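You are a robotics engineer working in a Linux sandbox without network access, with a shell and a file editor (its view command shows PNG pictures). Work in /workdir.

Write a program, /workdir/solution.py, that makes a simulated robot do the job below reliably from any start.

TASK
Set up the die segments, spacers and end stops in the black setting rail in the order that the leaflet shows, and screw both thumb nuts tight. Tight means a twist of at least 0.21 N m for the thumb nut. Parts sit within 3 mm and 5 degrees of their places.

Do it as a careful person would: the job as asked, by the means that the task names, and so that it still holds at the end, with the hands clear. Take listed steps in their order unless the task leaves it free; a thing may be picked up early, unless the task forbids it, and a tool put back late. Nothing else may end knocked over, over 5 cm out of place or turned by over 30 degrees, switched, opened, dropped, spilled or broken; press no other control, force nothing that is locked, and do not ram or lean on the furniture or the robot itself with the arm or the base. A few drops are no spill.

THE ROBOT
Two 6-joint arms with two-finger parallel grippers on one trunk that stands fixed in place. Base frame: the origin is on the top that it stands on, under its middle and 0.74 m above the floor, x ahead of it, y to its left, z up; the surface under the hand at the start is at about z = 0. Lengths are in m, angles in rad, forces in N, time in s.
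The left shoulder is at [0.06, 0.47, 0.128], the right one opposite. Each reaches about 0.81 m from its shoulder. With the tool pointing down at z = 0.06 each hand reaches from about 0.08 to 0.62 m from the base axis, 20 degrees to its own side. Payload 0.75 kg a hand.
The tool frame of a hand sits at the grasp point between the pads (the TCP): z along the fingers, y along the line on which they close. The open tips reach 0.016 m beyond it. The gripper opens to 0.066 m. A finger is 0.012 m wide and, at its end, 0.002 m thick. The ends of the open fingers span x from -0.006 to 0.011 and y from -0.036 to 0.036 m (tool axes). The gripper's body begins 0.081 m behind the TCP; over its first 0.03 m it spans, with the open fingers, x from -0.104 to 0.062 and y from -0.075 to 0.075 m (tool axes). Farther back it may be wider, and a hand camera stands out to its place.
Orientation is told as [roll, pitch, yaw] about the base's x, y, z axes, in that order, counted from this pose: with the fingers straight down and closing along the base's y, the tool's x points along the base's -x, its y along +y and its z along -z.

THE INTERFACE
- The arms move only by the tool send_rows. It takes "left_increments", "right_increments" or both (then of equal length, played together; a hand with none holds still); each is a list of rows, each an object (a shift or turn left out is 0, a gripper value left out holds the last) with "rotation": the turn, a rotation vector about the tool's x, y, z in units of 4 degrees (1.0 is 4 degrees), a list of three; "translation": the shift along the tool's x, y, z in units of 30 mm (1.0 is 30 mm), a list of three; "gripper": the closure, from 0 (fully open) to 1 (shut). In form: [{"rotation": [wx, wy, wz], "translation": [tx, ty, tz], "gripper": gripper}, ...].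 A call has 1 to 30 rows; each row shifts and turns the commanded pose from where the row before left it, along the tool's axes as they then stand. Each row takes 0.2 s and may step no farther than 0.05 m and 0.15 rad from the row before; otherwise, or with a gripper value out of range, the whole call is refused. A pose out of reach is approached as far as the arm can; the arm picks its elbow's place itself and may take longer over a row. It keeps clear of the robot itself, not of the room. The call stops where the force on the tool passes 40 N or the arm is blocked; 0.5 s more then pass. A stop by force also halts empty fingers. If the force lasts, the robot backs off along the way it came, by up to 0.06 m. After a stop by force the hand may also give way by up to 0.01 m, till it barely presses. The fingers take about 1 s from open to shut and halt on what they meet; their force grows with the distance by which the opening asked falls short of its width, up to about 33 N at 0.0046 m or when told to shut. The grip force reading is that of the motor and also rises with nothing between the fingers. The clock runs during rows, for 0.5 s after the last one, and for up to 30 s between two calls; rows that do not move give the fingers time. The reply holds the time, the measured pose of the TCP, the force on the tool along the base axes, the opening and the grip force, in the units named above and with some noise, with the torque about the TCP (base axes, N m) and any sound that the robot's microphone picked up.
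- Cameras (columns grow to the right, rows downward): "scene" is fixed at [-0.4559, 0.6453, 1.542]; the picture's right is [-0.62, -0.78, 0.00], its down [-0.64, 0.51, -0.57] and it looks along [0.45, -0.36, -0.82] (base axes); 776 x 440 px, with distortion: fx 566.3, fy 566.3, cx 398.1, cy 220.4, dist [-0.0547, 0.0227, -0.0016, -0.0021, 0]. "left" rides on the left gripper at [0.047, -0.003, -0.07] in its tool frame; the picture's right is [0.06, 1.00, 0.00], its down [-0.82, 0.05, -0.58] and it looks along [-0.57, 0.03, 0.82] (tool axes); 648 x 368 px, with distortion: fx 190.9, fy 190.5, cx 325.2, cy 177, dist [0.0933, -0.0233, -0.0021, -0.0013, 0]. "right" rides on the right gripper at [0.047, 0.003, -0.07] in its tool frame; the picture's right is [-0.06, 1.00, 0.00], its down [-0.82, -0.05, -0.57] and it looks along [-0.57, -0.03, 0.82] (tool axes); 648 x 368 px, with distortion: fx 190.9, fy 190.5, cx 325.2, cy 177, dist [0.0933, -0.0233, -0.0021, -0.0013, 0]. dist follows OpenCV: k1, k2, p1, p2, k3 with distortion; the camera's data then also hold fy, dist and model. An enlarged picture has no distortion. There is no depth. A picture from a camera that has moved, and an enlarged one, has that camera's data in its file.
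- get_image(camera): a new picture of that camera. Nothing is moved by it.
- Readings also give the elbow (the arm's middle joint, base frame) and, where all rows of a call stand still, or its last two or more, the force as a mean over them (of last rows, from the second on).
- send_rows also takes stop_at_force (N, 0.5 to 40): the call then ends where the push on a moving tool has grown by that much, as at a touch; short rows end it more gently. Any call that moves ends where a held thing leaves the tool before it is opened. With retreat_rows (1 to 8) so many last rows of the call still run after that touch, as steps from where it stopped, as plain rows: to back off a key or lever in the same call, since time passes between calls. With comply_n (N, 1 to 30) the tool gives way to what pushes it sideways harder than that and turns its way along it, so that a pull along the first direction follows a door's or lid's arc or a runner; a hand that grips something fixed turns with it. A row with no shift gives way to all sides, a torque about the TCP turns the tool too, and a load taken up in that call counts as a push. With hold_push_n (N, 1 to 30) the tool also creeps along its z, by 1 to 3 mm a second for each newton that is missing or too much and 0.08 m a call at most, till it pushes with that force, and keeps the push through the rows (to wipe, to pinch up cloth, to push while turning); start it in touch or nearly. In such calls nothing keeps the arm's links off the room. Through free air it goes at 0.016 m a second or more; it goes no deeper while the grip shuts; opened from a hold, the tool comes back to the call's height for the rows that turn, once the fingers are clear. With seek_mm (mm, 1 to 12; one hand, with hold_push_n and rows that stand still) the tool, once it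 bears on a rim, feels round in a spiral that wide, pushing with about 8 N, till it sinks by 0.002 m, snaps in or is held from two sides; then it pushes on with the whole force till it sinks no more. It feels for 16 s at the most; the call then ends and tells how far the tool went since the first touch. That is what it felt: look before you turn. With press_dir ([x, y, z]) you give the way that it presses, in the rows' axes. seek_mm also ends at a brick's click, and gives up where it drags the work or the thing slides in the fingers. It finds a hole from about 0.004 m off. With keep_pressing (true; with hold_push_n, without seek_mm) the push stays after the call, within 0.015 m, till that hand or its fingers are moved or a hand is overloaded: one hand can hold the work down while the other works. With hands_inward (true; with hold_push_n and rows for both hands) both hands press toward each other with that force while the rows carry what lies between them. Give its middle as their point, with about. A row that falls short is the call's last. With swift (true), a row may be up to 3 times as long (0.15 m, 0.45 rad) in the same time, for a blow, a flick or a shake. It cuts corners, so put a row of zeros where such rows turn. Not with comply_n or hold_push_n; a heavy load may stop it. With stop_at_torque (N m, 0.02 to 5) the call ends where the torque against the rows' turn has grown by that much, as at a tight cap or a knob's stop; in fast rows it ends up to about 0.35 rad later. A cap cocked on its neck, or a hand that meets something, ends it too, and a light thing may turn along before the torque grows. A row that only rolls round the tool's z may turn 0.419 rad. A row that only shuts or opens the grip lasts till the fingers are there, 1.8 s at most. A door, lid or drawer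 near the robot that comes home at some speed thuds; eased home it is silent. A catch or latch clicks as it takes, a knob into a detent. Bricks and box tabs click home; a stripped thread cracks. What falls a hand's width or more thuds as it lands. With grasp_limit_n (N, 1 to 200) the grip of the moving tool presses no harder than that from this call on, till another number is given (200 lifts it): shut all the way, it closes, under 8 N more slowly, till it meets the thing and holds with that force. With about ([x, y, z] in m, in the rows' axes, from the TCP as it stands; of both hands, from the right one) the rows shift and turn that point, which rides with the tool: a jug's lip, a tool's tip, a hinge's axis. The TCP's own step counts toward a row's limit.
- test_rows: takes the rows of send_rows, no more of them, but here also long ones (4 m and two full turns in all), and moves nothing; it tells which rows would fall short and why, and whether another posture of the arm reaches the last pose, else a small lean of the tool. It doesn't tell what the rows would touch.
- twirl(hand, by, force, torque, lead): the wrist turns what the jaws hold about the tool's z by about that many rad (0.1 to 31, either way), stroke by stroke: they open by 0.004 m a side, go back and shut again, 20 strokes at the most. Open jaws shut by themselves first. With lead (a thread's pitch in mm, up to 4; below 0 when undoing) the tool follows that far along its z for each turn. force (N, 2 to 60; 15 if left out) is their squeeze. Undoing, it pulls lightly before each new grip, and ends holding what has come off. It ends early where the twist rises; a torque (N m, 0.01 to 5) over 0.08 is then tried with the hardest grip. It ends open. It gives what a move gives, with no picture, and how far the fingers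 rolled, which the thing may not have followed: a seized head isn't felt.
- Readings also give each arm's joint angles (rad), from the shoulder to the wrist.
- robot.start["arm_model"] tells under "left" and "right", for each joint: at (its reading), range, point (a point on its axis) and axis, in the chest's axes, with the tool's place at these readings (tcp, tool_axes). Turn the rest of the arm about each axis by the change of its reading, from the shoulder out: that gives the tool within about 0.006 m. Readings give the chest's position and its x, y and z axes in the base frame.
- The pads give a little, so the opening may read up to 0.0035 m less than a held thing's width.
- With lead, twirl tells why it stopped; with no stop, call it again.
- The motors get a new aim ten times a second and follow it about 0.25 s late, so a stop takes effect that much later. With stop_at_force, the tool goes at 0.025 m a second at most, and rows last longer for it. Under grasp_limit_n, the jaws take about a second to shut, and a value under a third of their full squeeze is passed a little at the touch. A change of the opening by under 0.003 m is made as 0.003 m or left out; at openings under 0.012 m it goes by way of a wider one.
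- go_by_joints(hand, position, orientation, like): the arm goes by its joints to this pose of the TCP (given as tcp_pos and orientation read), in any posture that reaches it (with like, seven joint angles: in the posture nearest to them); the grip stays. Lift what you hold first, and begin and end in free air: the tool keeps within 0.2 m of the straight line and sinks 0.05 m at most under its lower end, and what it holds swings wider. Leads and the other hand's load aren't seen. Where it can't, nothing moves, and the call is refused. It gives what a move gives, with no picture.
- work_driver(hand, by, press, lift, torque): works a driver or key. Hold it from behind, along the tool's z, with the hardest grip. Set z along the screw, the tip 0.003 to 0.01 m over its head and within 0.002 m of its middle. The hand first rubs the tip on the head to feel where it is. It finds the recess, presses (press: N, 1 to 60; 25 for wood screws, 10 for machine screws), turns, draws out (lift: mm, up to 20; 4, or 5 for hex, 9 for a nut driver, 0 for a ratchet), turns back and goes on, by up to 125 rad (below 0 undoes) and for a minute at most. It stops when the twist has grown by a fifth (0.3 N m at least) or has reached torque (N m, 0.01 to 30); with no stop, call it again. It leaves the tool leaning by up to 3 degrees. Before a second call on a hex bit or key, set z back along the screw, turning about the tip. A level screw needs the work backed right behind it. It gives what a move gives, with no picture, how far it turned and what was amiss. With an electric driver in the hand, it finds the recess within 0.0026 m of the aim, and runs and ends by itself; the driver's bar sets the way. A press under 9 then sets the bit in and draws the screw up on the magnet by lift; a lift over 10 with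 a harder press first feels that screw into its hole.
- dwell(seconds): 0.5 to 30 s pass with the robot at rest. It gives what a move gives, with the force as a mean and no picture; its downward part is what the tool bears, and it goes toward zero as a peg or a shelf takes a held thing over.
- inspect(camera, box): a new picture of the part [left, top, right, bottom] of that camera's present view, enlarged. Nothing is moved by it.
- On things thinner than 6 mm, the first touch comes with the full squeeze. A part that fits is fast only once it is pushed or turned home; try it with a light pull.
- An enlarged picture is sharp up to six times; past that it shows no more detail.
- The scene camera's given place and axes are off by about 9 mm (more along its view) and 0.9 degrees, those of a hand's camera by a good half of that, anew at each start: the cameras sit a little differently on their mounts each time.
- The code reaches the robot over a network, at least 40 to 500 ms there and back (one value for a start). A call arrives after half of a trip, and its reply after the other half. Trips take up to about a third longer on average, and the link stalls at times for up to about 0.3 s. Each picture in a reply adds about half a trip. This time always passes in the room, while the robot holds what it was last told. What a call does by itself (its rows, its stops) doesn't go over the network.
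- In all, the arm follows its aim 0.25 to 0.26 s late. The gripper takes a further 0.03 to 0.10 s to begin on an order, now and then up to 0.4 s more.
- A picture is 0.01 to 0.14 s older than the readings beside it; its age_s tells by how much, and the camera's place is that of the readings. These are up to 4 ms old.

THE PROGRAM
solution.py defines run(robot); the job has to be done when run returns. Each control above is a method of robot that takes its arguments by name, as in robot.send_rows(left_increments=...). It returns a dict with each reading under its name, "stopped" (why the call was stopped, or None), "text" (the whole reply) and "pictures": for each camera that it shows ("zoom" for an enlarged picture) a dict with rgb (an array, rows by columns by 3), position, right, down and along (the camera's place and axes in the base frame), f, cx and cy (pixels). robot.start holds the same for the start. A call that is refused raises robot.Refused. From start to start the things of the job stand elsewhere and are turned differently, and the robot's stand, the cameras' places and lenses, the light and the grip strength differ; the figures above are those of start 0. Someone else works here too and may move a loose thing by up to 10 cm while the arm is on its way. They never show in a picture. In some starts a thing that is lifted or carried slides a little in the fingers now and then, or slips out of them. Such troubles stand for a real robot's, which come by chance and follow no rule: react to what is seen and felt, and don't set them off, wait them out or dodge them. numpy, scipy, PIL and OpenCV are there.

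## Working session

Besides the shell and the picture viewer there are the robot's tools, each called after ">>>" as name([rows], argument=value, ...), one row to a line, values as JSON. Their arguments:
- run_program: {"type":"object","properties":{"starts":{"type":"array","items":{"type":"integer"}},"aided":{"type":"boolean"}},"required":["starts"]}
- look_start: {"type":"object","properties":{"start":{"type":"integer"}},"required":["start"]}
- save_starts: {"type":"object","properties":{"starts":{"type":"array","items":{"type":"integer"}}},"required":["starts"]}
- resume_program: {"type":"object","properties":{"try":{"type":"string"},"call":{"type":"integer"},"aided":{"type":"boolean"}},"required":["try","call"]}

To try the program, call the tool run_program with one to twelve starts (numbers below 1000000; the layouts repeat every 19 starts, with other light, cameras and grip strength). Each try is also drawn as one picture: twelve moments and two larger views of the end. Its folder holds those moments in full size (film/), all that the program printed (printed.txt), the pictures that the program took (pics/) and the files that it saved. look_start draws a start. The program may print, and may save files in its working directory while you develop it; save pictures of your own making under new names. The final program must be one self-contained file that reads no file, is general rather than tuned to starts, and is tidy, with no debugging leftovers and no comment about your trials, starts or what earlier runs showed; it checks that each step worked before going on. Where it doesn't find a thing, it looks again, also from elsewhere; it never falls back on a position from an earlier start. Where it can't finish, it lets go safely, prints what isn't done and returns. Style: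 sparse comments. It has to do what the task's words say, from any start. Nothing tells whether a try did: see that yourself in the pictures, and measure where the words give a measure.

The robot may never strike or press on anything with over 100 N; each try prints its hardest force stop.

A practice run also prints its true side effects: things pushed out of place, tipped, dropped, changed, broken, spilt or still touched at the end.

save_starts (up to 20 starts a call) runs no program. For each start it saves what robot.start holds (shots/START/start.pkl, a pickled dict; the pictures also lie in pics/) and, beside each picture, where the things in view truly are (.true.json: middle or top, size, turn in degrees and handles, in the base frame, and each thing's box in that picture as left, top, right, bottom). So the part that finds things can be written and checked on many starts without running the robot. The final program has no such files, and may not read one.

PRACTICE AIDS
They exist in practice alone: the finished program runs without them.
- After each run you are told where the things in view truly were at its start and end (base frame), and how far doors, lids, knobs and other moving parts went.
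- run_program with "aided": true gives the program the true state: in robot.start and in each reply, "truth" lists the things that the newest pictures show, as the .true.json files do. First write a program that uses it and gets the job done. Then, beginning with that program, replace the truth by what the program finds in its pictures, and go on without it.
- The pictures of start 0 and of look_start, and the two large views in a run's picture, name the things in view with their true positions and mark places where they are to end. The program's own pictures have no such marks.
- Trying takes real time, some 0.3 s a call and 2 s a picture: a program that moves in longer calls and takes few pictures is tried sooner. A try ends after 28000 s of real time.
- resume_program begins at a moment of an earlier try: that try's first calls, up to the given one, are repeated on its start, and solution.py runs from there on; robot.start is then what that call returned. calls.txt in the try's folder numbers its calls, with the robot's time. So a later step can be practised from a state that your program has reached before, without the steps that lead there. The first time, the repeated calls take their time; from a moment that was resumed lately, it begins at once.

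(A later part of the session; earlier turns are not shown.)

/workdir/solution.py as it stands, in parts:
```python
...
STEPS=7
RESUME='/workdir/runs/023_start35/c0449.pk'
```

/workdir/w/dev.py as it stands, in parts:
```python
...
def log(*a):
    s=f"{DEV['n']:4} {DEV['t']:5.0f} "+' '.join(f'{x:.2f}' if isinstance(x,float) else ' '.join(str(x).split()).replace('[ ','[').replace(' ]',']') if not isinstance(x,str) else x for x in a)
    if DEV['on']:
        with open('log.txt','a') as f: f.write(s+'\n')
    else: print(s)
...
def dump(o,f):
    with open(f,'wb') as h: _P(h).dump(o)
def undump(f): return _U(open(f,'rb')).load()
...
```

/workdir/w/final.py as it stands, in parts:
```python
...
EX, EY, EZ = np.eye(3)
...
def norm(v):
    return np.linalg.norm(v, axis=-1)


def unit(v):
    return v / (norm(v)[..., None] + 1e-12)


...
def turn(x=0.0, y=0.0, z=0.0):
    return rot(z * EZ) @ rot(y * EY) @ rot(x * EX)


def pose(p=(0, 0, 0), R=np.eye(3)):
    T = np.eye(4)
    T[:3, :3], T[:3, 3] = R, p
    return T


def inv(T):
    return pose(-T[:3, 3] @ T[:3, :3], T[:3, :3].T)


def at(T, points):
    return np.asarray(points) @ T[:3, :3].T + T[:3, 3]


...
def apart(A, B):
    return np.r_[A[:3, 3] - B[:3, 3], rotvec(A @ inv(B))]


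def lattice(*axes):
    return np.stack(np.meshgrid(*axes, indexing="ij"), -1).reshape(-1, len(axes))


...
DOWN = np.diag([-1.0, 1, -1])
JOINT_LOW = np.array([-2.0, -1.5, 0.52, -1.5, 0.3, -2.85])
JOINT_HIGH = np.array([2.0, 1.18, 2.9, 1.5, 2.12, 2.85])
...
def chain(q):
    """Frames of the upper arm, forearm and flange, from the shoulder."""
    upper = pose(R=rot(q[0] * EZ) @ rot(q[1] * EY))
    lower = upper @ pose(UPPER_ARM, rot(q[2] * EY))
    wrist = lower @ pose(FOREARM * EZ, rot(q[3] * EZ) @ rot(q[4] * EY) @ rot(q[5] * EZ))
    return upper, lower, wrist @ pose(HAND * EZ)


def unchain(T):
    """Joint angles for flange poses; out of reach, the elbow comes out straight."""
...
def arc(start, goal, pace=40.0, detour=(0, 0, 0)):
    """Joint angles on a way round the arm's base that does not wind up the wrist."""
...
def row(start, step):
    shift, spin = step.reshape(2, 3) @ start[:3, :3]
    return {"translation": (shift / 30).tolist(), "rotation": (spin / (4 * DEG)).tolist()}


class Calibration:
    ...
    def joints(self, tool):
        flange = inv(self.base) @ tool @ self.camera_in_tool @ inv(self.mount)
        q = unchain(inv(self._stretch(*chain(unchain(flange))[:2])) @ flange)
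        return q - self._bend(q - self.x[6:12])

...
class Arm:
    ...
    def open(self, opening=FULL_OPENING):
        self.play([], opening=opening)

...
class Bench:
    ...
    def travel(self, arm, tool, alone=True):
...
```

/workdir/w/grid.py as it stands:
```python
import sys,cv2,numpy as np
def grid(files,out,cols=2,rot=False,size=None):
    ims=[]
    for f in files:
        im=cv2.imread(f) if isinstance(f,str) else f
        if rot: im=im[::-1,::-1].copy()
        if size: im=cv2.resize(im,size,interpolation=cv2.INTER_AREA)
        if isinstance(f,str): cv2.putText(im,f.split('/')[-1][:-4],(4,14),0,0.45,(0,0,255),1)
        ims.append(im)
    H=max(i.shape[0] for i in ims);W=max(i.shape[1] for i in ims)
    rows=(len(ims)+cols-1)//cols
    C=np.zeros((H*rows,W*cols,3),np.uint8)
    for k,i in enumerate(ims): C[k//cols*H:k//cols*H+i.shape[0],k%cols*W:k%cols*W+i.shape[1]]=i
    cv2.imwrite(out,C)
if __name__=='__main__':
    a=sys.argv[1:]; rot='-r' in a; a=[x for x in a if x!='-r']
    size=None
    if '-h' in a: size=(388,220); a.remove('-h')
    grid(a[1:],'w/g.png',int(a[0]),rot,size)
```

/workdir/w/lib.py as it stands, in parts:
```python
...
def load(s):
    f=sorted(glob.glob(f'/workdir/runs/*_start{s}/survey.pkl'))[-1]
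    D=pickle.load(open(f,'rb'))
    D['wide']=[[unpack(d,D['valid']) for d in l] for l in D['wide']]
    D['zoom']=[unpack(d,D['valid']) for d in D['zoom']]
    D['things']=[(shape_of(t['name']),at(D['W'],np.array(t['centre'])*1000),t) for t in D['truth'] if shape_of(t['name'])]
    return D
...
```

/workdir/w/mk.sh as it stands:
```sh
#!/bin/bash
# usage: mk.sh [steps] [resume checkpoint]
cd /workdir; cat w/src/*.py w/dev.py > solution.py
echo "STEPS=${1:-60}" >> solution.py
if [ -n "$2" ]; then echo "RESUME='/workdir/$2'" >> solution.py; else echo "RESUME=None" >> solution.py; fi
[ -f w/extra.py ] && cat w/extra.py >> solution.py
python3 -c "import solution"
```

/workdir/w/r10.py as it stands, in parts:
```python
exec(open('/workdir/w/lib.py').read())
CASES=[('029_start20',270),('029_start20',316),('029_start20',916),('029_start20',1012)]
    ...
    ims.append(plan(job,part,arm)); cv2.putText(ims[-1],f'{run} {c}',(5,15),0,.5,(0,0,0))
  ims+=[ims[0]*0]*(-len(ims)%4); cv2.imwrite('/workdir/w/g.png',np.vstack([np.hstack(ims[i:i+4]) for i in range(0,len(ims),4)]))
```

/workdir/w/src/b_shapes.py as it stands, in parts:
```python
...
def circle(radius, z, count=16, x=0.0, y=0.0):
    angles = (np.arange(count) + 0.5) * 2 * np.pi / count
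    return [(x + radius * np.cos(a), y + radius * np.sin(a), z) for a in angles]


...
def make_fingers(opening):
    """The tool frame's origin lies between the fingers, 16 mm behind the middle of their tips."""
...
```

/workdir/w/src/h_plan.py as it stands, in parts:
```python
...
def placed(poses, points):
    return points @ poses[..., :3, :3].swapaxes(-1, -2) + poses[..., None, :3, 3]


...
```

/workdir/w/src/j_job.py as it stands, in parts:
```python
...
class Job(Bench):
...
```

```bash
cd /workdir && cat > w/lf.sh <<'E'
#!/bin/bash
grep -v "settle\|dip\|CHECK\|stock\|destination\| to \[" /workdir/runs/$1/log.txt | awk -v a=${2:-0} -v b=${3:-9999} '$1>=a && $1<=b || $1+0==0' | sed -E 's/ mm die segment//g; s/(FILL [a-z]+ ?[a-z0-9]*) \[[^]]*\]/\1/; s/; the commanded pose.*//; s/ +/ /g' | cut -c1-${4:-140}
E
chmod +x w/lf.sh; w/lf.sh 030_start35 | head -60
```

```text
 449 0 FILL green 25 from [480.9 -81.6 12.3] up [1. -0. -0.]
 453 726 picking right cost 1.20 grip z [0. 0. -1.] y [0.5 -0.9 0.]
 458 734 refit thumb nut n 219 sup 0.01 moved [0.1 0. -0.] [0. 0. 0.] at [533.6 -59.3 9.2]
 458 734 TROUBLE the thumb nut is not where it was
 469 754 identify thumb nut [545.4 32.9 9.8] up [-0. 0. 1.] sup 0.83 paint 1.82 merit 13131 rival 0.42 upright
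 469 754 FILL green 25 from [480.9 -81.6 12.3] up [1. -0. -0.]
 471 762 picking right cost 0.75 grip z [0. 0. -1.] y [0. 1. 0.]
 476 769 refit end stop n 193 sup 0.99 moved [0.2 -0.2 -0.3] [0. 0.2 0.1] at [442.5 -42.7 47.3]
 480 774 gripped 25.80 26.00
 482 776 held end stop n 207 sup 1.00 moved [-0.2 0. -0.] [-0.2 0.1 -0.2] at [442.1 -43.1 142.5]
 485 785 held end stop n 213 sup 0.97 moved [-0.1 -0.1 0.1] [0.3 0.1 0.] at [257.3 -137.4 38.9]
 488 788 set down [-1.4 1.3 0.3 0.3 0.3 -0.2]
 491 791 refit end stop n 195 sup 0.97 moved [0.2 -0. -0.1] [-0.1 -0.2 -0.1] at [250.9 -140. 26.9]
 491 791 FILL green 25 from [480.9 -81.6 12.3] up [1. -0. -0.]
 553 831 PUSH right [525.9 -85.3 27.8] [-0.2 -0.3 -0.9] [-43.2 8.6 0.]
 569 860 identify green 25 [447.3 -87.1 13.3] up [1. 0.3 0.] sup 0.70 paint 0.46 merit 16275 rival 0.78 upright
 569 860 FILL green 25 from [447.3 -87.1 13.3] up [1. 0.3 0.]
 588 875 TROUBLE the green 25 cannot be reached
 599 896 FILL green 25 from [447.3 -87.1 13.3] up [1. 0.3 0.]
 618 908 TROUBLE the green 25 cannot be reached
 618 908 TROUBLE steps
 620 915 END ['green 25', 'green 40', 'end stop', 'thumb nut']
```

```bash
cd /workdir && cat > w/extra.py <<'E'
def _w(self):
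    arm=self.arms[1]; rng=np.random.default_rng(0); out=[]
    self.travel(arm,pose((500,-40,150),turn(z=np.pi/2)@DOWN))
    for opening in (32,8):
        arm.open(opening); n=0
        while n<350:
            a=rng.uniform(-1.0,0.6); r=rng.uniform(95,175); yaw=rng.uniform(-2.6,2.6)
            T=pose(arm.shoulder[:3,3]*(1,1,0)+(r*np.cos(a),r*np.sin(a),rng.uniform(5,70)),turn(rng.normal()*.2,rng.normal()*.2,0)@turn(z=a+yaw)@DOWN)@pose(-16*EZ)
            q=unchain(inv(arm.shoulder)@T)
            if not ((q>JOINT_LOW)&(q<JOINT_HIGH)).all(): continue
            n+=1; U=pose((60*np.cos(a),60*np.sin(a),90))@T
            path=[arm.command]+[arm.shoulder@chain(x)[2] for x in arc(arm.q,unchain(inv(arm.shoulder)@U))[::4]]+[U,T]
            rows=[row(s,apart(e,s)) for s,e in zip(path,path[1:])]
            out.append((opening,inv(arm.shoulder)@T,len(rows),self.arms[0].robot.test_rows(right_increments=rows)['text']))
    pickle.dump(out,open('probe.pkl','wb'))
Job.work=_w
E
w/mk.sh 7 runs/023_start35/c0449.pk
```

```text
(no output)
```

>>> resume_program(try="023_start35", call=449, aided=true)

```text
start 35: the program ran to its end; ended at 871 s after 705 calls; force stops 0; side effects: none; picture: runs/031_start35/film.png
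truly, at the start (base frame, m): end stop middle [0.218, 0.412, 0.047], turned -90.0 degrees; long yellow die segment middle [0.381, 0.385, 0.031], turned 124.0 degrees; short yellow die segment middle [0.217, 0.349, 0.044], turned -90.0 degrees; middle yellow die segment middle [0.33, 0.151, 0.031], turned -87.0 degrees; spacer block middle [0.263, 0.488, 0.022], turned 12.0 degrees; middle blue die segment middle [0.372, -0.199, 0.031], turned 25.0 degrees; long blue die segment middle [0.368, 0.07, 0.031], turned -18.0 degrees; short blue die segment middle [0.302, 0.371, 0.044], turned -90.0 degrees; short green die segment middle [0.218, -0.408, 0.044], turned -90.0 degrees; middle green die segment middle [0.145, -0.468, 0.054], turned 100.0 degrees; long green die segment middle [0.384, -0.136, 0.031], turned 2.0 degrees; end stop middle [0.218, -0.472, 0.047], turned -90.0 degrees; thumb nut middle [0.142, 0.001, 0.009], turned -5.0 degrees; thumb nut middle [0.201, -0.563, 0.009], turned 150.0 degrees; longest green die segment middle [0.303, -0.46, 0.044], turned -90.0 degrees; longest blue die segment middle [0.303, -0.337, 0.044], turned -90.0 degrees
truly, at the end (base frame, m): end stop middle [0.26, 0.129, 0.047], turned -90.0 degrees; long yellow die segment middle [0.26, 0.091, 0.044], turned 90.0 degrees; short yellow die segment middle [0.26, 0.064, 0.044], turned -90.0 degrees; middle yellow die segment middle [0.26, 0.044, 0.044], turned -90.0 degrees; spacer block middle [0.26, 0.021, 0.035], turned 90.0 degrees; middle blue die segment middle [0.26, -0.001, 0.044], turned -90.0 degrees; long blue die segment middle [0.26, -0.034, 0.044], turned -90.0 degrees; short blue die segment middle [0.26, -0.061, 0.044], turned -90.0 degrees; spacer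 block middle [0.26, -0.08, 0.035], turned -90.0 degrees; short green die segment middle [0.26, -0.098, 0.044], turned -90.0 degrees; middle green die segment middle [0.179, -0.51, 0.013], turned 161.0 degrees; long green die segment middle [0.384, -0.136, 0.031], turned 2.0 degrees; end stop middle [0.218, -0.472, 0.047], turned -90.0 degrees; thumb nut middle [0.26, 0.13, 0.083], turned -22.0 degrees; thumb nut middle [0.201, -0.563, 0.009], turned 150.0 degrees; longest green die segment middle [0.303, -0.46, 0.044], turned -90.0 degrees
```

```bash
cd /workdir && rm w/extra.py; python3 - <<'E'
import pickle,collections,re
D=pickle.load(open('runs/031_start35/probe.pkl','rb'))
C=collections.Counter(re.sub(r'-?[\d.]+','#',d[3])[:330] for d in D)
for k,v in C.most_common(5): print(v,k)
print([d[2:] for d in D if 'would fall' in d[3]][:2])
E
```

```text
312 right hand would fall short: row # (row #: the arm would meet the robot's body; short by # m and # rad; no clear posture reaches the last pose from here)
300 every row is in reach
88 right hand would fall short: row # (row #: the arm would meet the robot's body; short by # m and # rad; no clear posture reaches the last pose from here; it does with the tool turned by [#, #, #] rad about the base axes)
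[(8, "right hand would fall short: row 8 (row 8: the arm would meet the robot's body; short by 0.044 m and 0.0 rad; no clear posture reaches the last pose from here)"), (6, "right hand would fall short: row 6 (row 6: the arm would meet the robot's body; short by 0.07 m and 0.0 rad; no clear posture reaches the last pose from here)")]
```

```bash
cd /workdir && export OMP_NUM_THREADS=1 OPENBLAS_NUM_THREADS=1 && cat > w/r12.py <<'E'
exec(open('/workdir/w/lib.py').read())
import re
D=pickle.load(open('/workdir/runs/031_start35/probe.pkl','rb'))
job=undump('/workdir/runs/023_start35/c0449.pk'); H=job.arms[1].shoulder[2,3]
W=np.array([d[0] for d in D]); T=np.array([pose(H*EZ)@d[1] for d in D]); bad=np.array(['would fall' in d[3] for d in D])
tip=placed(T,np.array([[0,0,16.]]))[:,0]; out=unit(tip*(1,1,0))
im=np.full((900,1500,3),255,np.uint8)
for k,(w,lab) in enumerate(((32,'tip'),(8,'tip'))):
  for i in np.flatnonzero(W==w):
    P=at(T[i],lattice([-5,5],[-w/2-1.5,w/2+1.5],[16])); r=norm(P[:,:2]).min(); col=(0,0,255) if bad[i] else (0,160,0)
    yaw=np.degrees(np.arctan2(out[i]@T[i][:3,1],out[i]@T[i][:3,0]))
    cv2.circle(im,(int(250+yaw*1.3),int(450*k+430-(r-70)*4)),3,col,-1)
    cv2.circle(im,(int(520+tip[i,2]*6),int(450*k+430-(r-70)*4)),3,col,-1)
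    cv2.circle(im,(int(1250-out[i]@T[i][:3,2]*400),int(450*k+430-(r-70)*4)),3,col,-1)
  for r in (100,120,140,160): y=450*k+430-(r-70)*4; cv2.line(im,(0,y),(1500,y),(200,200,200)); cv2.putText(im,str(r),(0,y),0,.4,(0,0,0))
cv2.imwrite('/workdir/w/g.png',im)
E
python3 w/r12.py
```

```text
(no output)
```

View /workdir/w/g.png

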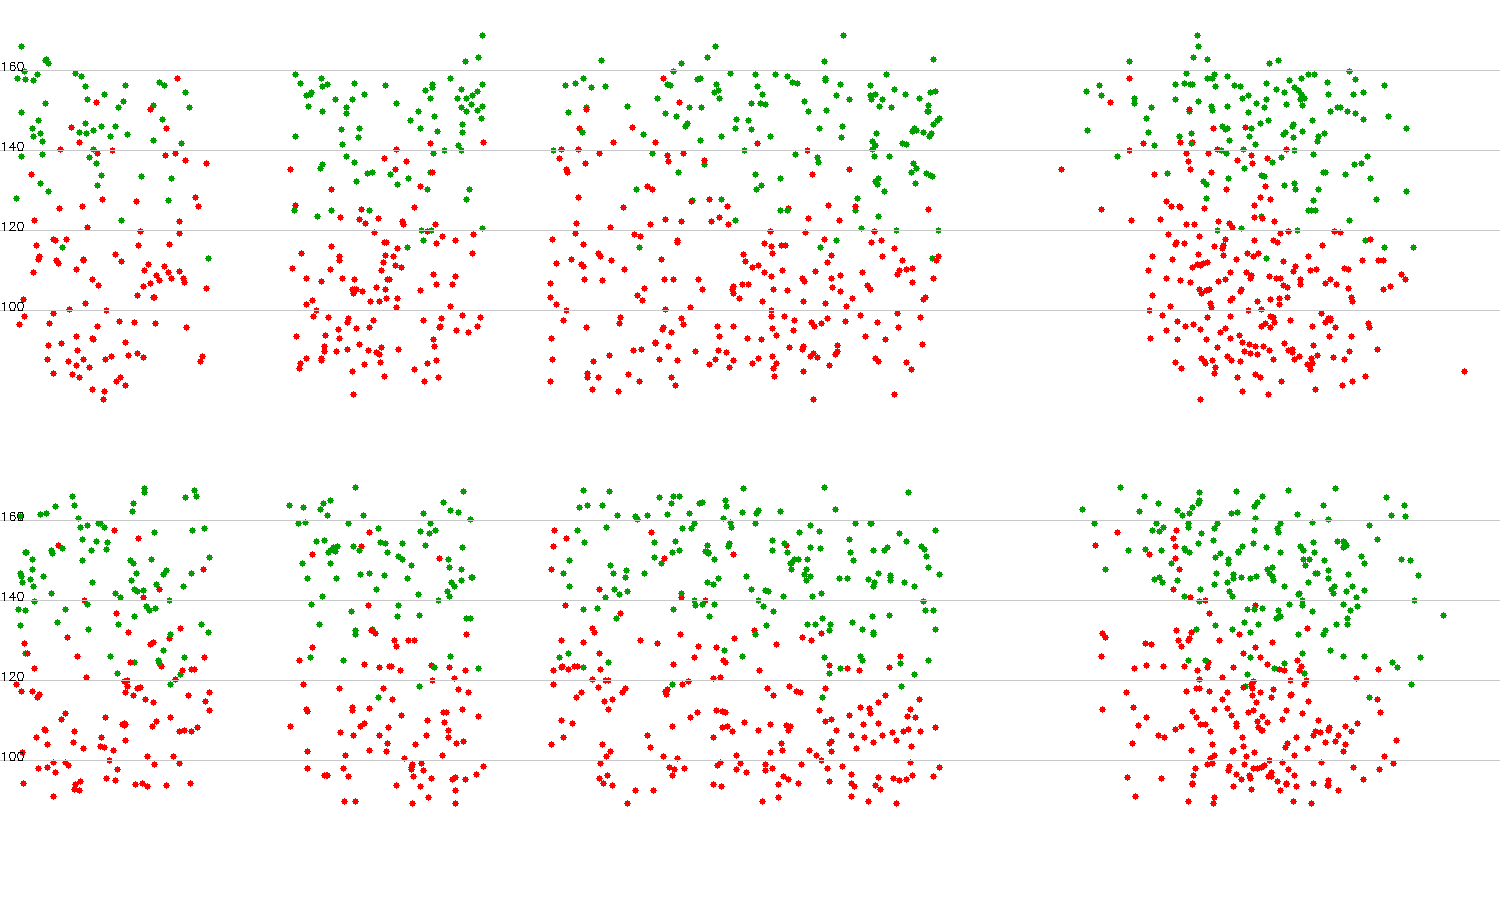

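```bash
cd /workdir && export OMP_NUM_THREADS=1 OPENBLAS_NUM_THREADS=1 && head -6 w/r12.py > w/r13.py && cat >> w/r13.py <<'E'
def dense(w):
    f=make_fingers(w); P=[]
    for c in f.corners:
        for i in range(4): P+=list(np.linspace(c[i],c[i+4],8))
    return np.array(P)
for name,fn in (('cloud',hand_cloud),('fingers',dense)):
    P=np.array([at(t,fn(w)) for t,w in zip(T,W)]); best=[]
    for Z in range(60,125,3):
        r=np.where(P[...,2]<Z,norm(P[...,:2]),999).min(1)
        best+=[(int(((r<R)!=bad).sum()),Z,R,int(((r<R)&~bad).sum())) for R in range(100,130)]
    print(name,sorted(best)[:6])
    if name=='fingers':
        _,Z,R,_=min(best); rr=np.where(P[...,2]<Z,norm(P[...,:2]),999); r=rr.min(1); p=P[np.arange(len(P)),rr.argmin(1)]; a=np.degrees(np.arctan2(p[:,1],p[:,0]))
        for a0 in range(-60,40,10):
            m=(a>=a0)&(a<a0+10); print(a0,np.sort(r[m&~bad])[:4].round(),np.sort(r[m&bad])[-4:].round())
for run,c in (('023_start35',449),('023_start54',418),('023_start92',467),('023_start16',468),('029_start20',916)):
    arm=undump(f'/workdir/runs/{run}/c{c:04}.pk').arms[1]; t=pose((490,-80,30),turn(z=np.pi)@DOWN); q=arm.cal.joints(t)
    print(run,'true r',norm((at(t,16*EZ)-arm.base)[:2]).round(1),'commanded r',norm(at(chain(q)[2],16*EZ)[:2]).round(1),arm.base)
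E
python3 w/r13.py
```

```text
cloud [(30, 75, 115, 18), (33, 75, 113, 12), (33, 75, 114, 15), (34, 75, 116, 24), (35, 72, 115, 13), (35, 78, 113, 19)]
fingers [(27, 72, 114, 9), (27, 75, 112, 7), (27, 75, 113, 10), (29, 75, 114, 16), (29, 78, 112, 14), (31, 75, 111, 6)]
-60 [114. 116. 117. 118.] [113. 114. 117. 127.]
-50 [119. 122. 122. 126.] [112. 113. 117. 119.]
-40 [120. 124. 127. 128.] [119. 120. 123. 142.]
-30 [118. 118. 121. 125.] [113. 114. 116. 117.]
-20 [111. 113. 117. 118.] [108. 110. 111. 114.]
-10 [111. 113. 114. 115.] [108. 109. 110. 113.]
0 [103. 104. 115. 116.] [113. 115. 115. 123.]
10 [115. 116. 117. 119.] [109. 109. 113. 116.]
20 [114. 115. 117. 119.] [111. 112. 113. 118.]
30 [112. 120. 126. 127.] [105. 107. 107. 110.]
023_start35 true r 133.6 commanded r 127.7 [ 441.9 -204.7  129.1]
023_start54 true r 133.6 commanded r 127.0 [ 441.9 -204.6  129.2]
023_start92 true r 133.3 commanded r 127.8 [ 441.3 -204.1  129.2]
023_start16 true r 133.2 commanded r 127.7 [ 441.3 -204.   128.8]
029_start20 true r 182.6 commanded r 176.8 [ 436.7 -254.7  128.1]
```

```bash
cd /workdir && for f in $(grep -l DRAG runs/0*/log.txt); do echo == $f; grep "DRAG\|FILL\| STOP " $f | grep -B1 -A2 DRAG | sed -E 's/ mm die segment//; s/(FILL [a-z]+ ?[a-z0-9]*) \[[^]]*\]/\1/' | cut -c1-130 | head -14; done
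```

```text
== runs/018_start5/log.txt
 170   306 FILL thumb nut from [-151.7 128.7 14.2] up [-0.9 0.1 0.3]
 170   306   DRAG left [-154.5 128. 46.4] [0. 0. -1.] [-9.1 -33.8 0.]
 185   352 FILL thumb nut from [-156.8 106.3 13.4] up [-1. -0. -0.]
 204   389 FILL thumb nut from [-84.8 -115.5 14.4] up [0.9 0.5 0.]
== runs/020_start16/log.txt
 359   534 FILL spacer from [329.6 -164.3 21.8] up [-0. -0. 1.]
 359   534   DRAG right [324.3 -159. 57.3] [0.3 -0.3 -0.9] [-33.8 9.1 0.]
 367   555   STOP send_rows stopped in row 5 (right hand): the force on the tool passed its limit at 52 N (the readings are from a
 388   588 FILL spacer from [329.6 -164.3 21.8] up [-0. -0. 1.]
 388   588   DRAG right [324.3 -159. 57.3] [0.3 -0.3 -0.9] [-33.8 9.1 0.]
 395   624   STOP send_rows stopped in row 4 (right hand): the force on the tool passed its limit at 52 N (the readings are from a
 406   642 FILL spacer from [329.6 -164.3 21.8] up [-0. -0. 1.]
 406   642   DRAG right [322.2 -166.6 57.3] [0.4 0.1 -0.9] [-33.8 9.1 0.]
 411   653   STOP send_rows stopped in row 5 (right hand): the force on the tool passed its limit at 44 N (the readings are from a
 421   666 FILL spacer from [329.6 -164.3 21.8] up [-0. -0. 1.]
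 421   666   DRAG right [322.2 -166.6 57.3] [0.4 0.1 -0.9] [-33.8 9.1 0.]
 426   681   STOP send_rows stopped in row 5 (right hand): the force on the tool passed its limit at 46 N (the readings are from a
 436   694 FILL spacer from [329.6 -164.3 21.8] up [-0. -0. 1.]
 436   694   DRAG right [324.7 -161.7 58.2] [0.3 -0.2 -0.9] [-33.8 9.1 0.]
```

```bash
cd /workdir && ls w/src && wc -l w/src/*.py && cat w/mk.sh && cat w/fin.py && ls runs | tail -30
```

```text
a_geom.py
b_shapes.py
c_vision.py
d_find.py
e_arm.py
g_cal.py
h_plan.py
i_bench.py
j_job.py
   92 w/src/a_geom.py
  234 w/src/b_shapes.py
  206 w/src/c_vision.py
  232 w/src/d_find.py
  345 w/src/e_arm.py
   67 w/src/g_cal.py
  217 w/src/h_plan.py
  174 w/src/i_bench.py
  436 w/src/j_job.py
 2003 total
#!/bin/bash
# usage: mk.sh [steps] [resume checkpoint]
cd /workdir; cat w/src/*.py w/dev.py > solution.py
echo "STEPS=${1:-60}" >> solution.py
if [ -n "$2" ]; then echo "RESUME='/workdir/$2'" >> solution.py; else echo "RESUME=None" >> solution.py; fi
[ -f w/extra.py ] && cat w/extra.py >> solution.py
python3 -c "import solution"
import glob,re
parts=[]
for f in sorted(glob.glob('/workdir/w/src/*.py')):
    s=''.join(l for l in open(f) if not l.rstrip().endswith('#D'))
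    parts.append(s.strip('\n'))
s='\n\n\n'.join(parts)+'\n'
s=re.sub(r'\n{4,}','\n\n\n',s)
assert not re.search(r'\blog(_\w+)?\(|DEV|STEPS|checkpoint',s)
open('/workdir/solution.py','w').write(s); open('/workdir/w/final.py','w').write(s)
compile(s,'solution.py','exec'); print(s.count('\n'),'lines, longest',max(map(len,s.split('\n'))))
021_start111
021_start16
021_start35
021_start54
021_start73
021_start92
022_start16
023_start16
023_start35
023_start40
023_start41
023_start42
023_start44
023_start54
023_start92
024_start200
024_start201
024_start202
025_start201
026_start201
027_start201
028_start201
029_start20
029_start21
029_start22
029_start24
029_start25
029_start26
030_start35
031_start35
```

```bash
cd /workdir && cat w/src/j_job.py
```

```text
# ---------------------------------------------------------------- the job

LEAFLET_ORDER = (("yellow", (40, 15, 25)), ("blue", (25, 40, 15)), ("green", (15, 25, 40)))
SLOT_LEAD, THREAD_LENGTH, STROKE = 5.0, 8.0, 5.4
TWIST_AIMED, TWIST_NEEDED = 0.38, 0.29


class Place:
    def __init__(self, shape, x, z, play):
        self.shape, self.T, self.play = shape, pose((x, 0, z)), play
        self.tight = shape is not NUT

    def error(self, part):
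        """The part's offset from this place, and its angle to it."""
        flips = [pose(R=turn(z=yaw)) for yaw in (0, np.pi)]
        angle = np.arccos(min(part.T[2, 2], 1)) if self.shape is NUT else norm(rotvec(part.T @ flips)).min()
        return part.middle - at(self.T, self.shape.middle), angle

    def holds(self, part, play=None):
        offset, angle = self.error(part)
        return part.shape is self.shape and (np.abs(offset) < (play or self.play, 2.5, 2.5)).all() and angle < 4.5 * DEG


def lay_out(order):
    """The places in the rail, in the order in which the leaflet fills them."""
    row = []
    for colour, lengths in order:
        row += [SPACER] * bool(row) + [DIES[colour, length] for length in lengths]
    places, x = [], 18 - STUD_X
    for shape, gaps in zip(row, np.linspace(0.6, 1.8, len(row))):
        length = np.ptp(shape.bounds[:, 0])
        places.append(Place(shape, x + gaps + length / 2, 13, min(3 - gaps, 2)))
        x += length
    left, right = ([Place(STOP, x, 20, 2.5), Place(NUT, x, 74, 2.5)] for x in (-STUD_X, STUD_X))
    return left + places + right


def holds(arm):
    return abs(arm.opening + 1 - grip_width(arm.held.shape, inv(arm.held.T))) < 3.5


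def upended(stop, view):
    """Whether an end stop's dark feet show on the face that is taken for its top."""
    spots = at(stop.T, lattice([-14, -12, 12, 14], [-3, 0, 3], [STOP.bounds[1, 2]]))
    spots = spots[view.sees(spots, [stop])]
    return look_up(paints(view.rgb, view.table)["dark"], view.project(spots)).sum() > max(0.6 * len(spots), 6)


def round_nut(arm, nut, roll):
    """The tool pose that puts the wrist's axis on a nut's."""
    q = arm.cal.joints(pose(nut.T[:3, 3] + 20.5 * EZ, DOWN) @ inv(arm.cal.flange(arm.q)) @ arm.tool)
    return arm.cal.tool(np.r_[q[:5], roll])


def twist_firmly(arm):
    """Turns on in small steps with the full grip; gives the twist that was held over two steps."""
    arm.shut()
    twists, reached = [0.0], 0.0
    while len(twists) < 8 and reached < TWIST_AIMED and twists[-1] > reached - 0.12 and arm.opening > 25:
        arm.roll(0.035)
        twists.append(arm.twist if arm.opening > 25 else 0.0)
        reached = max(reached, np.mean(twists[-2:]))
    log('  twists', *twists[1:], 'opening', arm.opening)  #D
    return reached


class Job(Bench):
    def __init__(self, robot):
        self.places = lay_out(LEAFLET_ORDER)
        super().__init__(robot, Counter(place.shape for place in self.places))
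        self.tried, self.scene = [], np.zeros(3)

    def refit(self, part, views, slack=(3, 3, 0.7, 0.01, 0.01, 0.1)):
        """Measures a part afresh; tells whether it is still about where it was."""
        fit = Fit(part.shape, part.T, views, self.known(part), slack, (4, 2, 1, 0.6))
        log_fit('refit', fit, part, views, self.known(part))  #D
        if fit.support > (0.4 if part.shape.colour == "dark" else 0.56) and fit.count > 40:
            part.T = fit.T
            return True
        return False

    def lose(self, part):
        self.parts.remove(part)
        self.scene = part.middle
        raise Failed(f"the {part.shape.name} is not where it was")

    def measure_held(self, arm):
        """Finds how the part sits in the fingers."""
        shape = arm.held.shape
        if not holds(arm):
            raise Failed(f"the {shape.name} is not properly in the fingers")
        guess = Body(shape, arm.tool @ arm.held.T)
        view = arm.photo(guess.middle, 0.85 * shape.radius + 5)
        tool = arm.cal.tool(view.q)
        guess, pad, fits = Body(shape, tool @ arm.held.T), at(tool, PAD_DEPTH * EZ), []
        for tilt in (0, 0.7, -0.7):
            steps = lattice(spread(-6, 6, 1.5), [0], spread(-7.5, 9, 1.5), [0], tilt + spread(-0.36, 0.36, 0.04), [0])
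            moves = tool @ np.array([nudge(np.eye(4), step, PAD_DEPTH * EZ) for step in steps]) @ inv(tool)
            fits += [Fit(shape, T, [view], (), (3, 0.5, 3, 0.02, 0.1, 0.02), (2, 1.2, 0.7, 0.4), pad, tool[:3, :3])
                     for T in [guess.T] + best_poses(guess, moves, [view], 3.0, 3)]
            fit = max(fits, key=lambda fit: fit.support + 0.03 * (fit is fits[0]))
            if fit.support > 0.55:
                break
        log_fit('held', fit, guess, [view], (), tool)  #D
        if fit.support < 0.33:
            raise Failed(f"the {shape.name} is not seen in the fingers")
        if shape is STOP and upended(fit, view):
            log('  UPENDED')  #D
            fit.T = fit.T @ pose((STOP.bounds[1, 2] + FOOT_HEIGHT) * EZ, turn(x=np.pi))
        arm.held = Body(shape, inv(tool) @ fit.T)

    def opening_for(self, part, grip):
        """The opening that leaves the fingers most room on both sides."""
        width, obstacles = grip_width(part.shape, grip), self.obstacles(part)
        return width + max((24, 18, 14, 10, 7, 5), key=lambda extra: min(
            clearances(at(part.T @ grip, hand_cloud(width + extra)), obstacles).min(), 0.7 * extra))

    def take_hold(self, arm, part, grip, seat):
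        self.scene = part.middle
        self.tried.append(part.T @ grip)
        self.travel(arm, above(arm, backed_off(part.T @ grip, 32)))
        for gone in self.vanished([arm.photo()]):
            self.scene = gone.middle
            raise Failed(f"the {gone.shape.name} was moved")
        arm.open(self.opening_for(part, grip))
        arm.glide(backed_off(part.T @ grip, 32), pace=20)
        if not self.refit(part, [arm.photo(part.middle, part.shape.radius + 4)]):
            self.lose(part)
        tool = part.T @ grip
        arm.settle(backed_off(tool, 28), 16 * EZ, 1.5, 4)
        arm.glide(tool, pace=8)
        miss = arm.settle(tool, PAD_DEPTH * EZ, 1.0, 1.5, 6)
        if norm(miss) > 4:
            raise Failed(f"the fingers did not get round the {part.shape.name}")
        arm.shut()
        log('  gripped', arm.opening, grip_width(part.shape, seat))  #D
        self.parts.remove(part)
        arm.held = Body(part.shape, inv(seat))
        if not holds(arm):
            arm.open(self.opening_for(part, grip))
            arm.held = None
            raise Failed(f"the fingers missed the {part.shape.name}")
        arm.friction.forget(0.006)

    def release(self, arm):
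        """Opens the fingers where the part stands; gives the part."""
        part = Body(arm.held.shape, arm.tool @ arm.held.T)
        arm.open(self.opening_for(part, inv(arm.held.T)))
        arm.held = None
        arm.friction.forget(0.006)
        self.parts.append(part)
        return part

    def step_back(self, arm, part):
        """Draws the hand off a part and checks how it stands."""
        arm.glide(backed_off(arm.tool, 32))
        if not self.refit(part, [arm.photo(part.middle, part.shape.radius + 4)], (3, 3, 1, 0.03, 0.03, 0.1)):
            self.lose(part)

    def carry(self, arm, route):
        """Takes the held part to just over its destination, planning anew if it slides in the fingers."""
        self.rise(arm)
        self.measure_held(arm)
        for _ in range(3):
            T, home = route.destination(arm)
            log('  to', T[:3, 3], T[:3, 2], home)  #D
            gate = pose(SLOT_LEAD * (home and arm.held.shape not in (STOP, NUT)) * EX) @ T
            gate[2, 3] = {STOP: STUD_TOP + 10, NUT: STUD_TOP + 14}.get(arm.held.shape, 86) if home else T[2, 3] + 16
            self.scene, seat = T[:3, 3], arm.held.T
            self.travel(arm, above(arm, gate @ inv(seat)))
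            arm.glide(gate @ inv(seat), pace=16)
            self.measure_held(arm)
            if norm(apart(inv(arm.held.T), inv(seat)) / (3, 3, 3, 0.09, 0.09, 0.09)) < 1:
                break
        self.steer(arm, gate, 1.5 if home else 3, 4)
        return T, home

    def steer(self, arm, T, across, height, tries=8, free=True):
        return arm.settle(T @ inv(arm.held.T), arm.held.T[:3, 3], across, height, tries, free)

    def set_down(self, arm, T):
        self.steer(arm, pose(4 * EZ) @ T, 3, 1.5)
        for depth in (1.5, 3, 4.5):
            arm.glide(pose(-depth * EZ) @ T @ inv(arm.held.T), pace=3, free=False)
            if (arm.tool @ arm.held.T - T)[2, 3] < 0.3:
                break
        log('  set down', apart(arm.tool @ arm.held.T, T) / [1, 1, 1, DEG, DEG, DEG])  #D
        part = self.release(arm)
        part.T = pose((part.middle - at(T, part.shape.middle)) * (1, 1, 0)) @ T
        self.step_back(arm, part)

    def enter(self, arm, mouth):
        """Dips the held part into an opening, sliding it lightly over the rim; tells whether it went in."""
        self.steer(arm, pose(3 * EZ) @ mouth, 0.6 if arm.held.shape in (STOP, NUT) else 1.1, 1.8)
        aim = np.array([0, 0, -2.0])
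        for probe in [(0, 0, 0)] * 4 + circle(1.0, 0, 6):
            arm.glide(pose(aim) @ mouth @ inv(arm.held.T), pace=2, free=False)
            offset = (arm.tool @ arm.held.T - mouth)[:3, 3]
            log('    dip', offset, aim, arm.force)  #D
            if offset[2] < -4 or norm(offset[:2]) > 4.5:
                return norm(offset[:2]) < 4.5
            aim = np.r_[np.clip(aim + 0.6 * (probe - offset), -3, 3)[:2], offset[2] - 4]
        return False

    def slide_home(self, arm, home):
        """Slides the held part along the slot to its place and lets go."""
        lead = 0.0
        for attempt in range(6):
            arm.glide(pose(lead * EX) @ home @ inv(arm.held.T), pace=4, free=False)
            miss = (home - arm.tool @ arm.held.T)[:3, 3]
            log('    settle', miss, lead)  #D
            if abs(miss[0]) < 0.7 and (miss[2] > -1.5 or attempt):
                break
            lead = np.clip(lead + 0.4 * miss[0], -3, 3)
        part = self.release(arm)
        part.T = pose(-miss[0] * EX) @ home
        self.step_back(arm, part)
        log('  PLACED', part.shape.name, part.middle - at(home, part.shape.middle))  #D

    def insert(self, arm, home):
        """Lowers the held part into the rail's slot or over a stud."""
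        shape = arm.held.shape
        on_stud = shape in (STOP, NUT)
        mouth = pose((STUD_TOP - home[2, 3] - FOOT_HEIGHT * (shape is STOP)) * EZ if on_stud else (SLOT_LEAD, 0, 15)) @ home
        for _ in range(4):
            arm.glide(pose(6 * EZ) @ mouth @ inv(arm.held.T))
            if self.enter(arm, mouth):
                break
            arm.glide(pose(12 * EZ) @ mouth @ inv(arm.held.T))
            self.measure_held(arm)
        else:
            raise Failed(f"the {shape.name} does not go in")
        if not on_stud:
            arm.glide(pose((3, 0, 1)) @ home @ inv(arm.held.T), pace=6, free=False)
            return self.slide_home(arm, home)
        rest = pose(THREAD_LENGTH * (shape is NUT) * EZ) @ home
        miss = self.steer(arm, pose(-EZ) @ rest, 3, 2.5, 4, False)
        if norm(miss[:2]) > 6 or (mouth - arm.tool @ arm.held.T)[2, 3] < 6:
            raise Failed(f"the {shape.name} is not on its stud")
        part = self.release(arm)
        part.T = rest
        self.step_back(arm, part)
        log('  PLACED', shape.name, part.T[:3, 3] - rest[:3, 3])  #D

    def nut_height(self, arm, nut):
        view = arm.photo(nut.middle, 24)
        T = best_poses(nut, np.array([pose(z * EZ) for z in spread(-6, 6, 0.5)]), [view], 3.0)[0]
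        fit = Fit(NUT, T, [view], (), (1, 1, 3, 0.02, 0.02, 0.01), (2, 1, 0.5))
        log_fit('nut', fit, nut, [view], ())  #D
        if fit.support < 0.45:
            self.lose(nut)
        return fit.T[2, 3]

    def surround(self, arm, nut, roll, across):
        """Centres the open fingers on a nut that is on its stud, and measures its height."""
        arm.open(44)
        arm.roll(roll - arm.q[5])
        axis = (inv(arm.tool) @ arm.cal.flange(arm.q))[:3, 3]
        if norm(arm.settle(round_nut(arm, nut, roll), axis, across, 1.6)) > 4:
            raise Failed("the fingers did not get round the thumb nut")
        nut.T = pose((*nut.T[:2, 3], self.nut_height(arm, nut)))

    def tighten(self, place, nut):
        """Runs a nut down its stud with a light grip, then twists it tight with a firm one."""
        self.scene, nut.T = nut.middle, pose((place.T[0, 3], 0, nut.T[2, 3]))
        arm = self.nearest_arm(nut)
        self.travel(arm, above(arm, round_nut(arm, nut, -STROKE / 2)))
        for _ in range(16):
            self.surround(arm, nut, -STROKE / 2, 1.3)
            left = nut.T[2, 3] - place.T[2, 3]
            squeeze, pace = (14, 0.4) if left > 2.2 else (22, 0.19)
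            arm.shut(squeeze)
            stopped = arm.roll(STROKE, pace, stop_at_torque=0.15)
            log('  stroke', left, stopped, arm.q[5], arm.twist, arm.opening)  #D
            twists = [0.0]
            while left < (2.5 if stopped else 0.5) and len(twists) < 6 and max(twists) < TWIST_AIMED:
                self.surround(arm, nut, arm.q[5] - np.pi * (arm.q[5] > 1), 0.8)
                twists.append(twist_firmly(arm))
            if max(twists) > TWIST_NEEDED:
                place.tight = True
                arm.open(44)
                return self.step_back(arm, nut)
        raise Failed("the thumb nut does not come tight")

    def worth_trying(self, arm, opening, tool, *onward):
        attempts = sum(norm(apart(tool, old) / (8, 8, 8, 0.3, 0.3, 0.3)) < 1 for old in self.tried)
        return attempts < 2 and arm.allows([above(arm, tool), tool, *onward], opening)

    def move(self, part, place, pickings=Route.pickings, due=True):
        """Takes a part one step on, to its place or to a spot for regripping; tells whether it could be gripped."""
        route = Route(self.arms, part.shape, place.T, self.obstacles(part), due)
        for arm, grip, seat in itertools.islice(pickings(route, part.T), 60):
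            if self.worth_trying(arm, self.opening_for(part, grip), part.T @ grip):
                break
        else:
            return False
        log('  picking', *DEV['pick'])  #D
        self.take_hold(arm, part, grip, seat)
        if part.shape not in (STOP, NUT) and place.holds(part, 12) and abs(grip[1, 1]) > 0.9:
            arm.held.T = inv(arm.tool) @ part.T
            self.slide_home(arm, pose(-place.error(part)[0][0] * EX) @ part.T)
        else:
            T, home = self.carry(arm, route)
            (self.insert if home else self.set_down)(arm, T)
        return True

    def clear_round(self, part):
        """Sets aside the nearest of the later parts that crowd this one; tells whether there was one."""
        skin = at(part.T, part.shape.cloud)
        others = {other: later for later in self.unfinished() for other in self.loose_parts(later) if other is not part}
        gaps = {other: other.distance(skin).min() for other in others}
        return any(gaps[other] < 50 and self.move(other, others[other], due=False) for other in sorted(gaps, key=gaps.get))

    def push_free(self, part):
        """Pushes a part that cannot be gripped towards free room."""
        arm, self.scene = self.nearest_arm(part), part.middle
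        for tool, way in pushes(arm, part, self.obstacles(part)):
            if self.worth_trying(arm, 8, tool, pose(way) @ tool):
                break
        else:
            raise Failed(f"the {part.shape.name} cannot be reached")
        log('  PUSH', arm.side, tool[:3, 3], tool[:3, 2], way)  #D
        self.tried.append(tool)
        self.travel(arm, above(arm, tool))
        arm.open(8)
        arm.glide(pose(20 * EZ) @ tool)
        arm.settle(pose(18 * EZ) @ tool, 16 * EZ, 1.5, 2)
        arm.glide(tool, pose(way) @ tool, pace=4, free=False)
        self.parts.remove(part)
        self.look_again()

    def fill(self, place):
        part = min(self.loose_parts(place), key=lambda part: (norm(place.error(part)[0]) > 25, part.middle[0]))
        log('FILL', place.shape.name, place.T[:3, 3], 'from', part.middle, 'up', part.T[:3, 2])  #D
        offset, angle = place.error(part)
        if part.shape is NUT and norm(offset[:2]) < 3 and offset[2] < THREAD_LENGTH + 3 and angle < 0.3:
            self.tighten(place, part)
        elif not (self.move(part, place) or self.clear_round(part) or self.move(part, place, Route.cramped_pickings)):
            self.push_free(part)

    def empty_hands(self):
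        """Puts down on the table whatever is still held after a mishap."""
        for arm in self.arms:
            arm.friction = Friction()
            if arm.held and arm.opening > 6:
                self.rise(arm)
                spot = min(free_spots(self.arms, self.obstacles()), key=lambda spot: abs(norm(spot - arm.base) - 380))
                tool = arm.tool
                tool = arm.eased(pose(spot + 60 * EZ, tool[:3, :3]))
                self.travel(arm, above(arm, tool))
                points = at(tool, np.r_[hand_cloud(FULL_OPENING), at(arm.held.T, arm.held.shape.cloud)])
                arm.glide(pose((2 - points[:, 2].min()) * EZ) @ tool, pace=6, free=False)
            if arm.held:
                arm.held, self.scene = None, arm.tool[:3, 3]
                arm.open()
            elif arm.opening < 40:
                arm.open(arm.opening + 12)
            self.rise(arm)

    def look_again(self):
        self.search(self.look_round(np.r_[self.scene[:2], 30]))
        if self.missing():
            self.search(self.survey())

    def audit(self):
        """Measures all that stands in the rail afresh."""
        views = [view for x in (-125, -42, 42, 125) for view in self.look_round(np.array([x, 0, 55.0]), 1)]
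        for part in [part for part in self.parts if any(place.holds(part) for place in self.places)]:
            if not self.refit(part, views[1::2], (2, 1, 1, 0.03, 0.03, 0.03)):
                self.lose(part)
        log('  AUDIT', np.array([min((place.error(part)[0][0] for part in self.parts if part.shape is place.shape), key=abs) for place in self.places]))  #D

    def unfinished(self):
        return [place for place in self.places if not (place.tight and any(map(place.holds, self.parts)))]

    def loose_parts(self, place):
        return [part for part in self.parts if part.shape is place.shape
                and not any(other.holds(part, 12) for other in self.places if other is not place)]

    def work(self):
        """Fills the places in turn until an audit finds all in order, or no more headway is made."""
        troubled, fewest, patience = False, np.inf, 1
        while patience > 0:
            checkpoint(self)  #D
            if len(self.unfinished()) < fewest:
                fewest, patience, self.tried = len(self.unfinished()), 25, []
            patience -= 1
            try:
                if troubled:
                    self.empty_hands()
                    self.look_again()
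                    troubled = False
                elif not self.unfinished():
                    self.audit()
                    if not self.unfinished():
                        return
                elif self.loose_parts(self.unfinished()[0]):
                    self.fill(self.unfinished()[0])
                else:
                    self.search(self.survey())
                    patience -= 8
            except Failed as trouble:
                log('TROUBLE', trouble)  #D
                print(f"Looking again: {trouble}")
                troubled = True
        raise Failed("no more headway is made")

    def wind_up(self):
        self.empty_hands()
        for arm in self.arms:
            self.park(arm)


def succeeds(step, attempts):
    for _ in range(attempts):
        try:
            step()
            return True
        except Failed as trouble:
            log('TROUBLE', trouble)  #D
            print(f"Broken off: {trouble}")
    return False


def run(robot):
    cv2.setNumThreads(1)
    job = Job(robot)
    if succeeds(job.explore, 3):
        succeeds(job.work, 1)
        succeeds(job.wind_up, 3)
    for place in job.unfinished():
        print(f"Not done: item {job.places.index(place) + 1} of {len(job.places)}, the {place.shape.name}")
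    if not job.unfinished():
        print("All parts are in their places and both thumb nuts are tight.")
```

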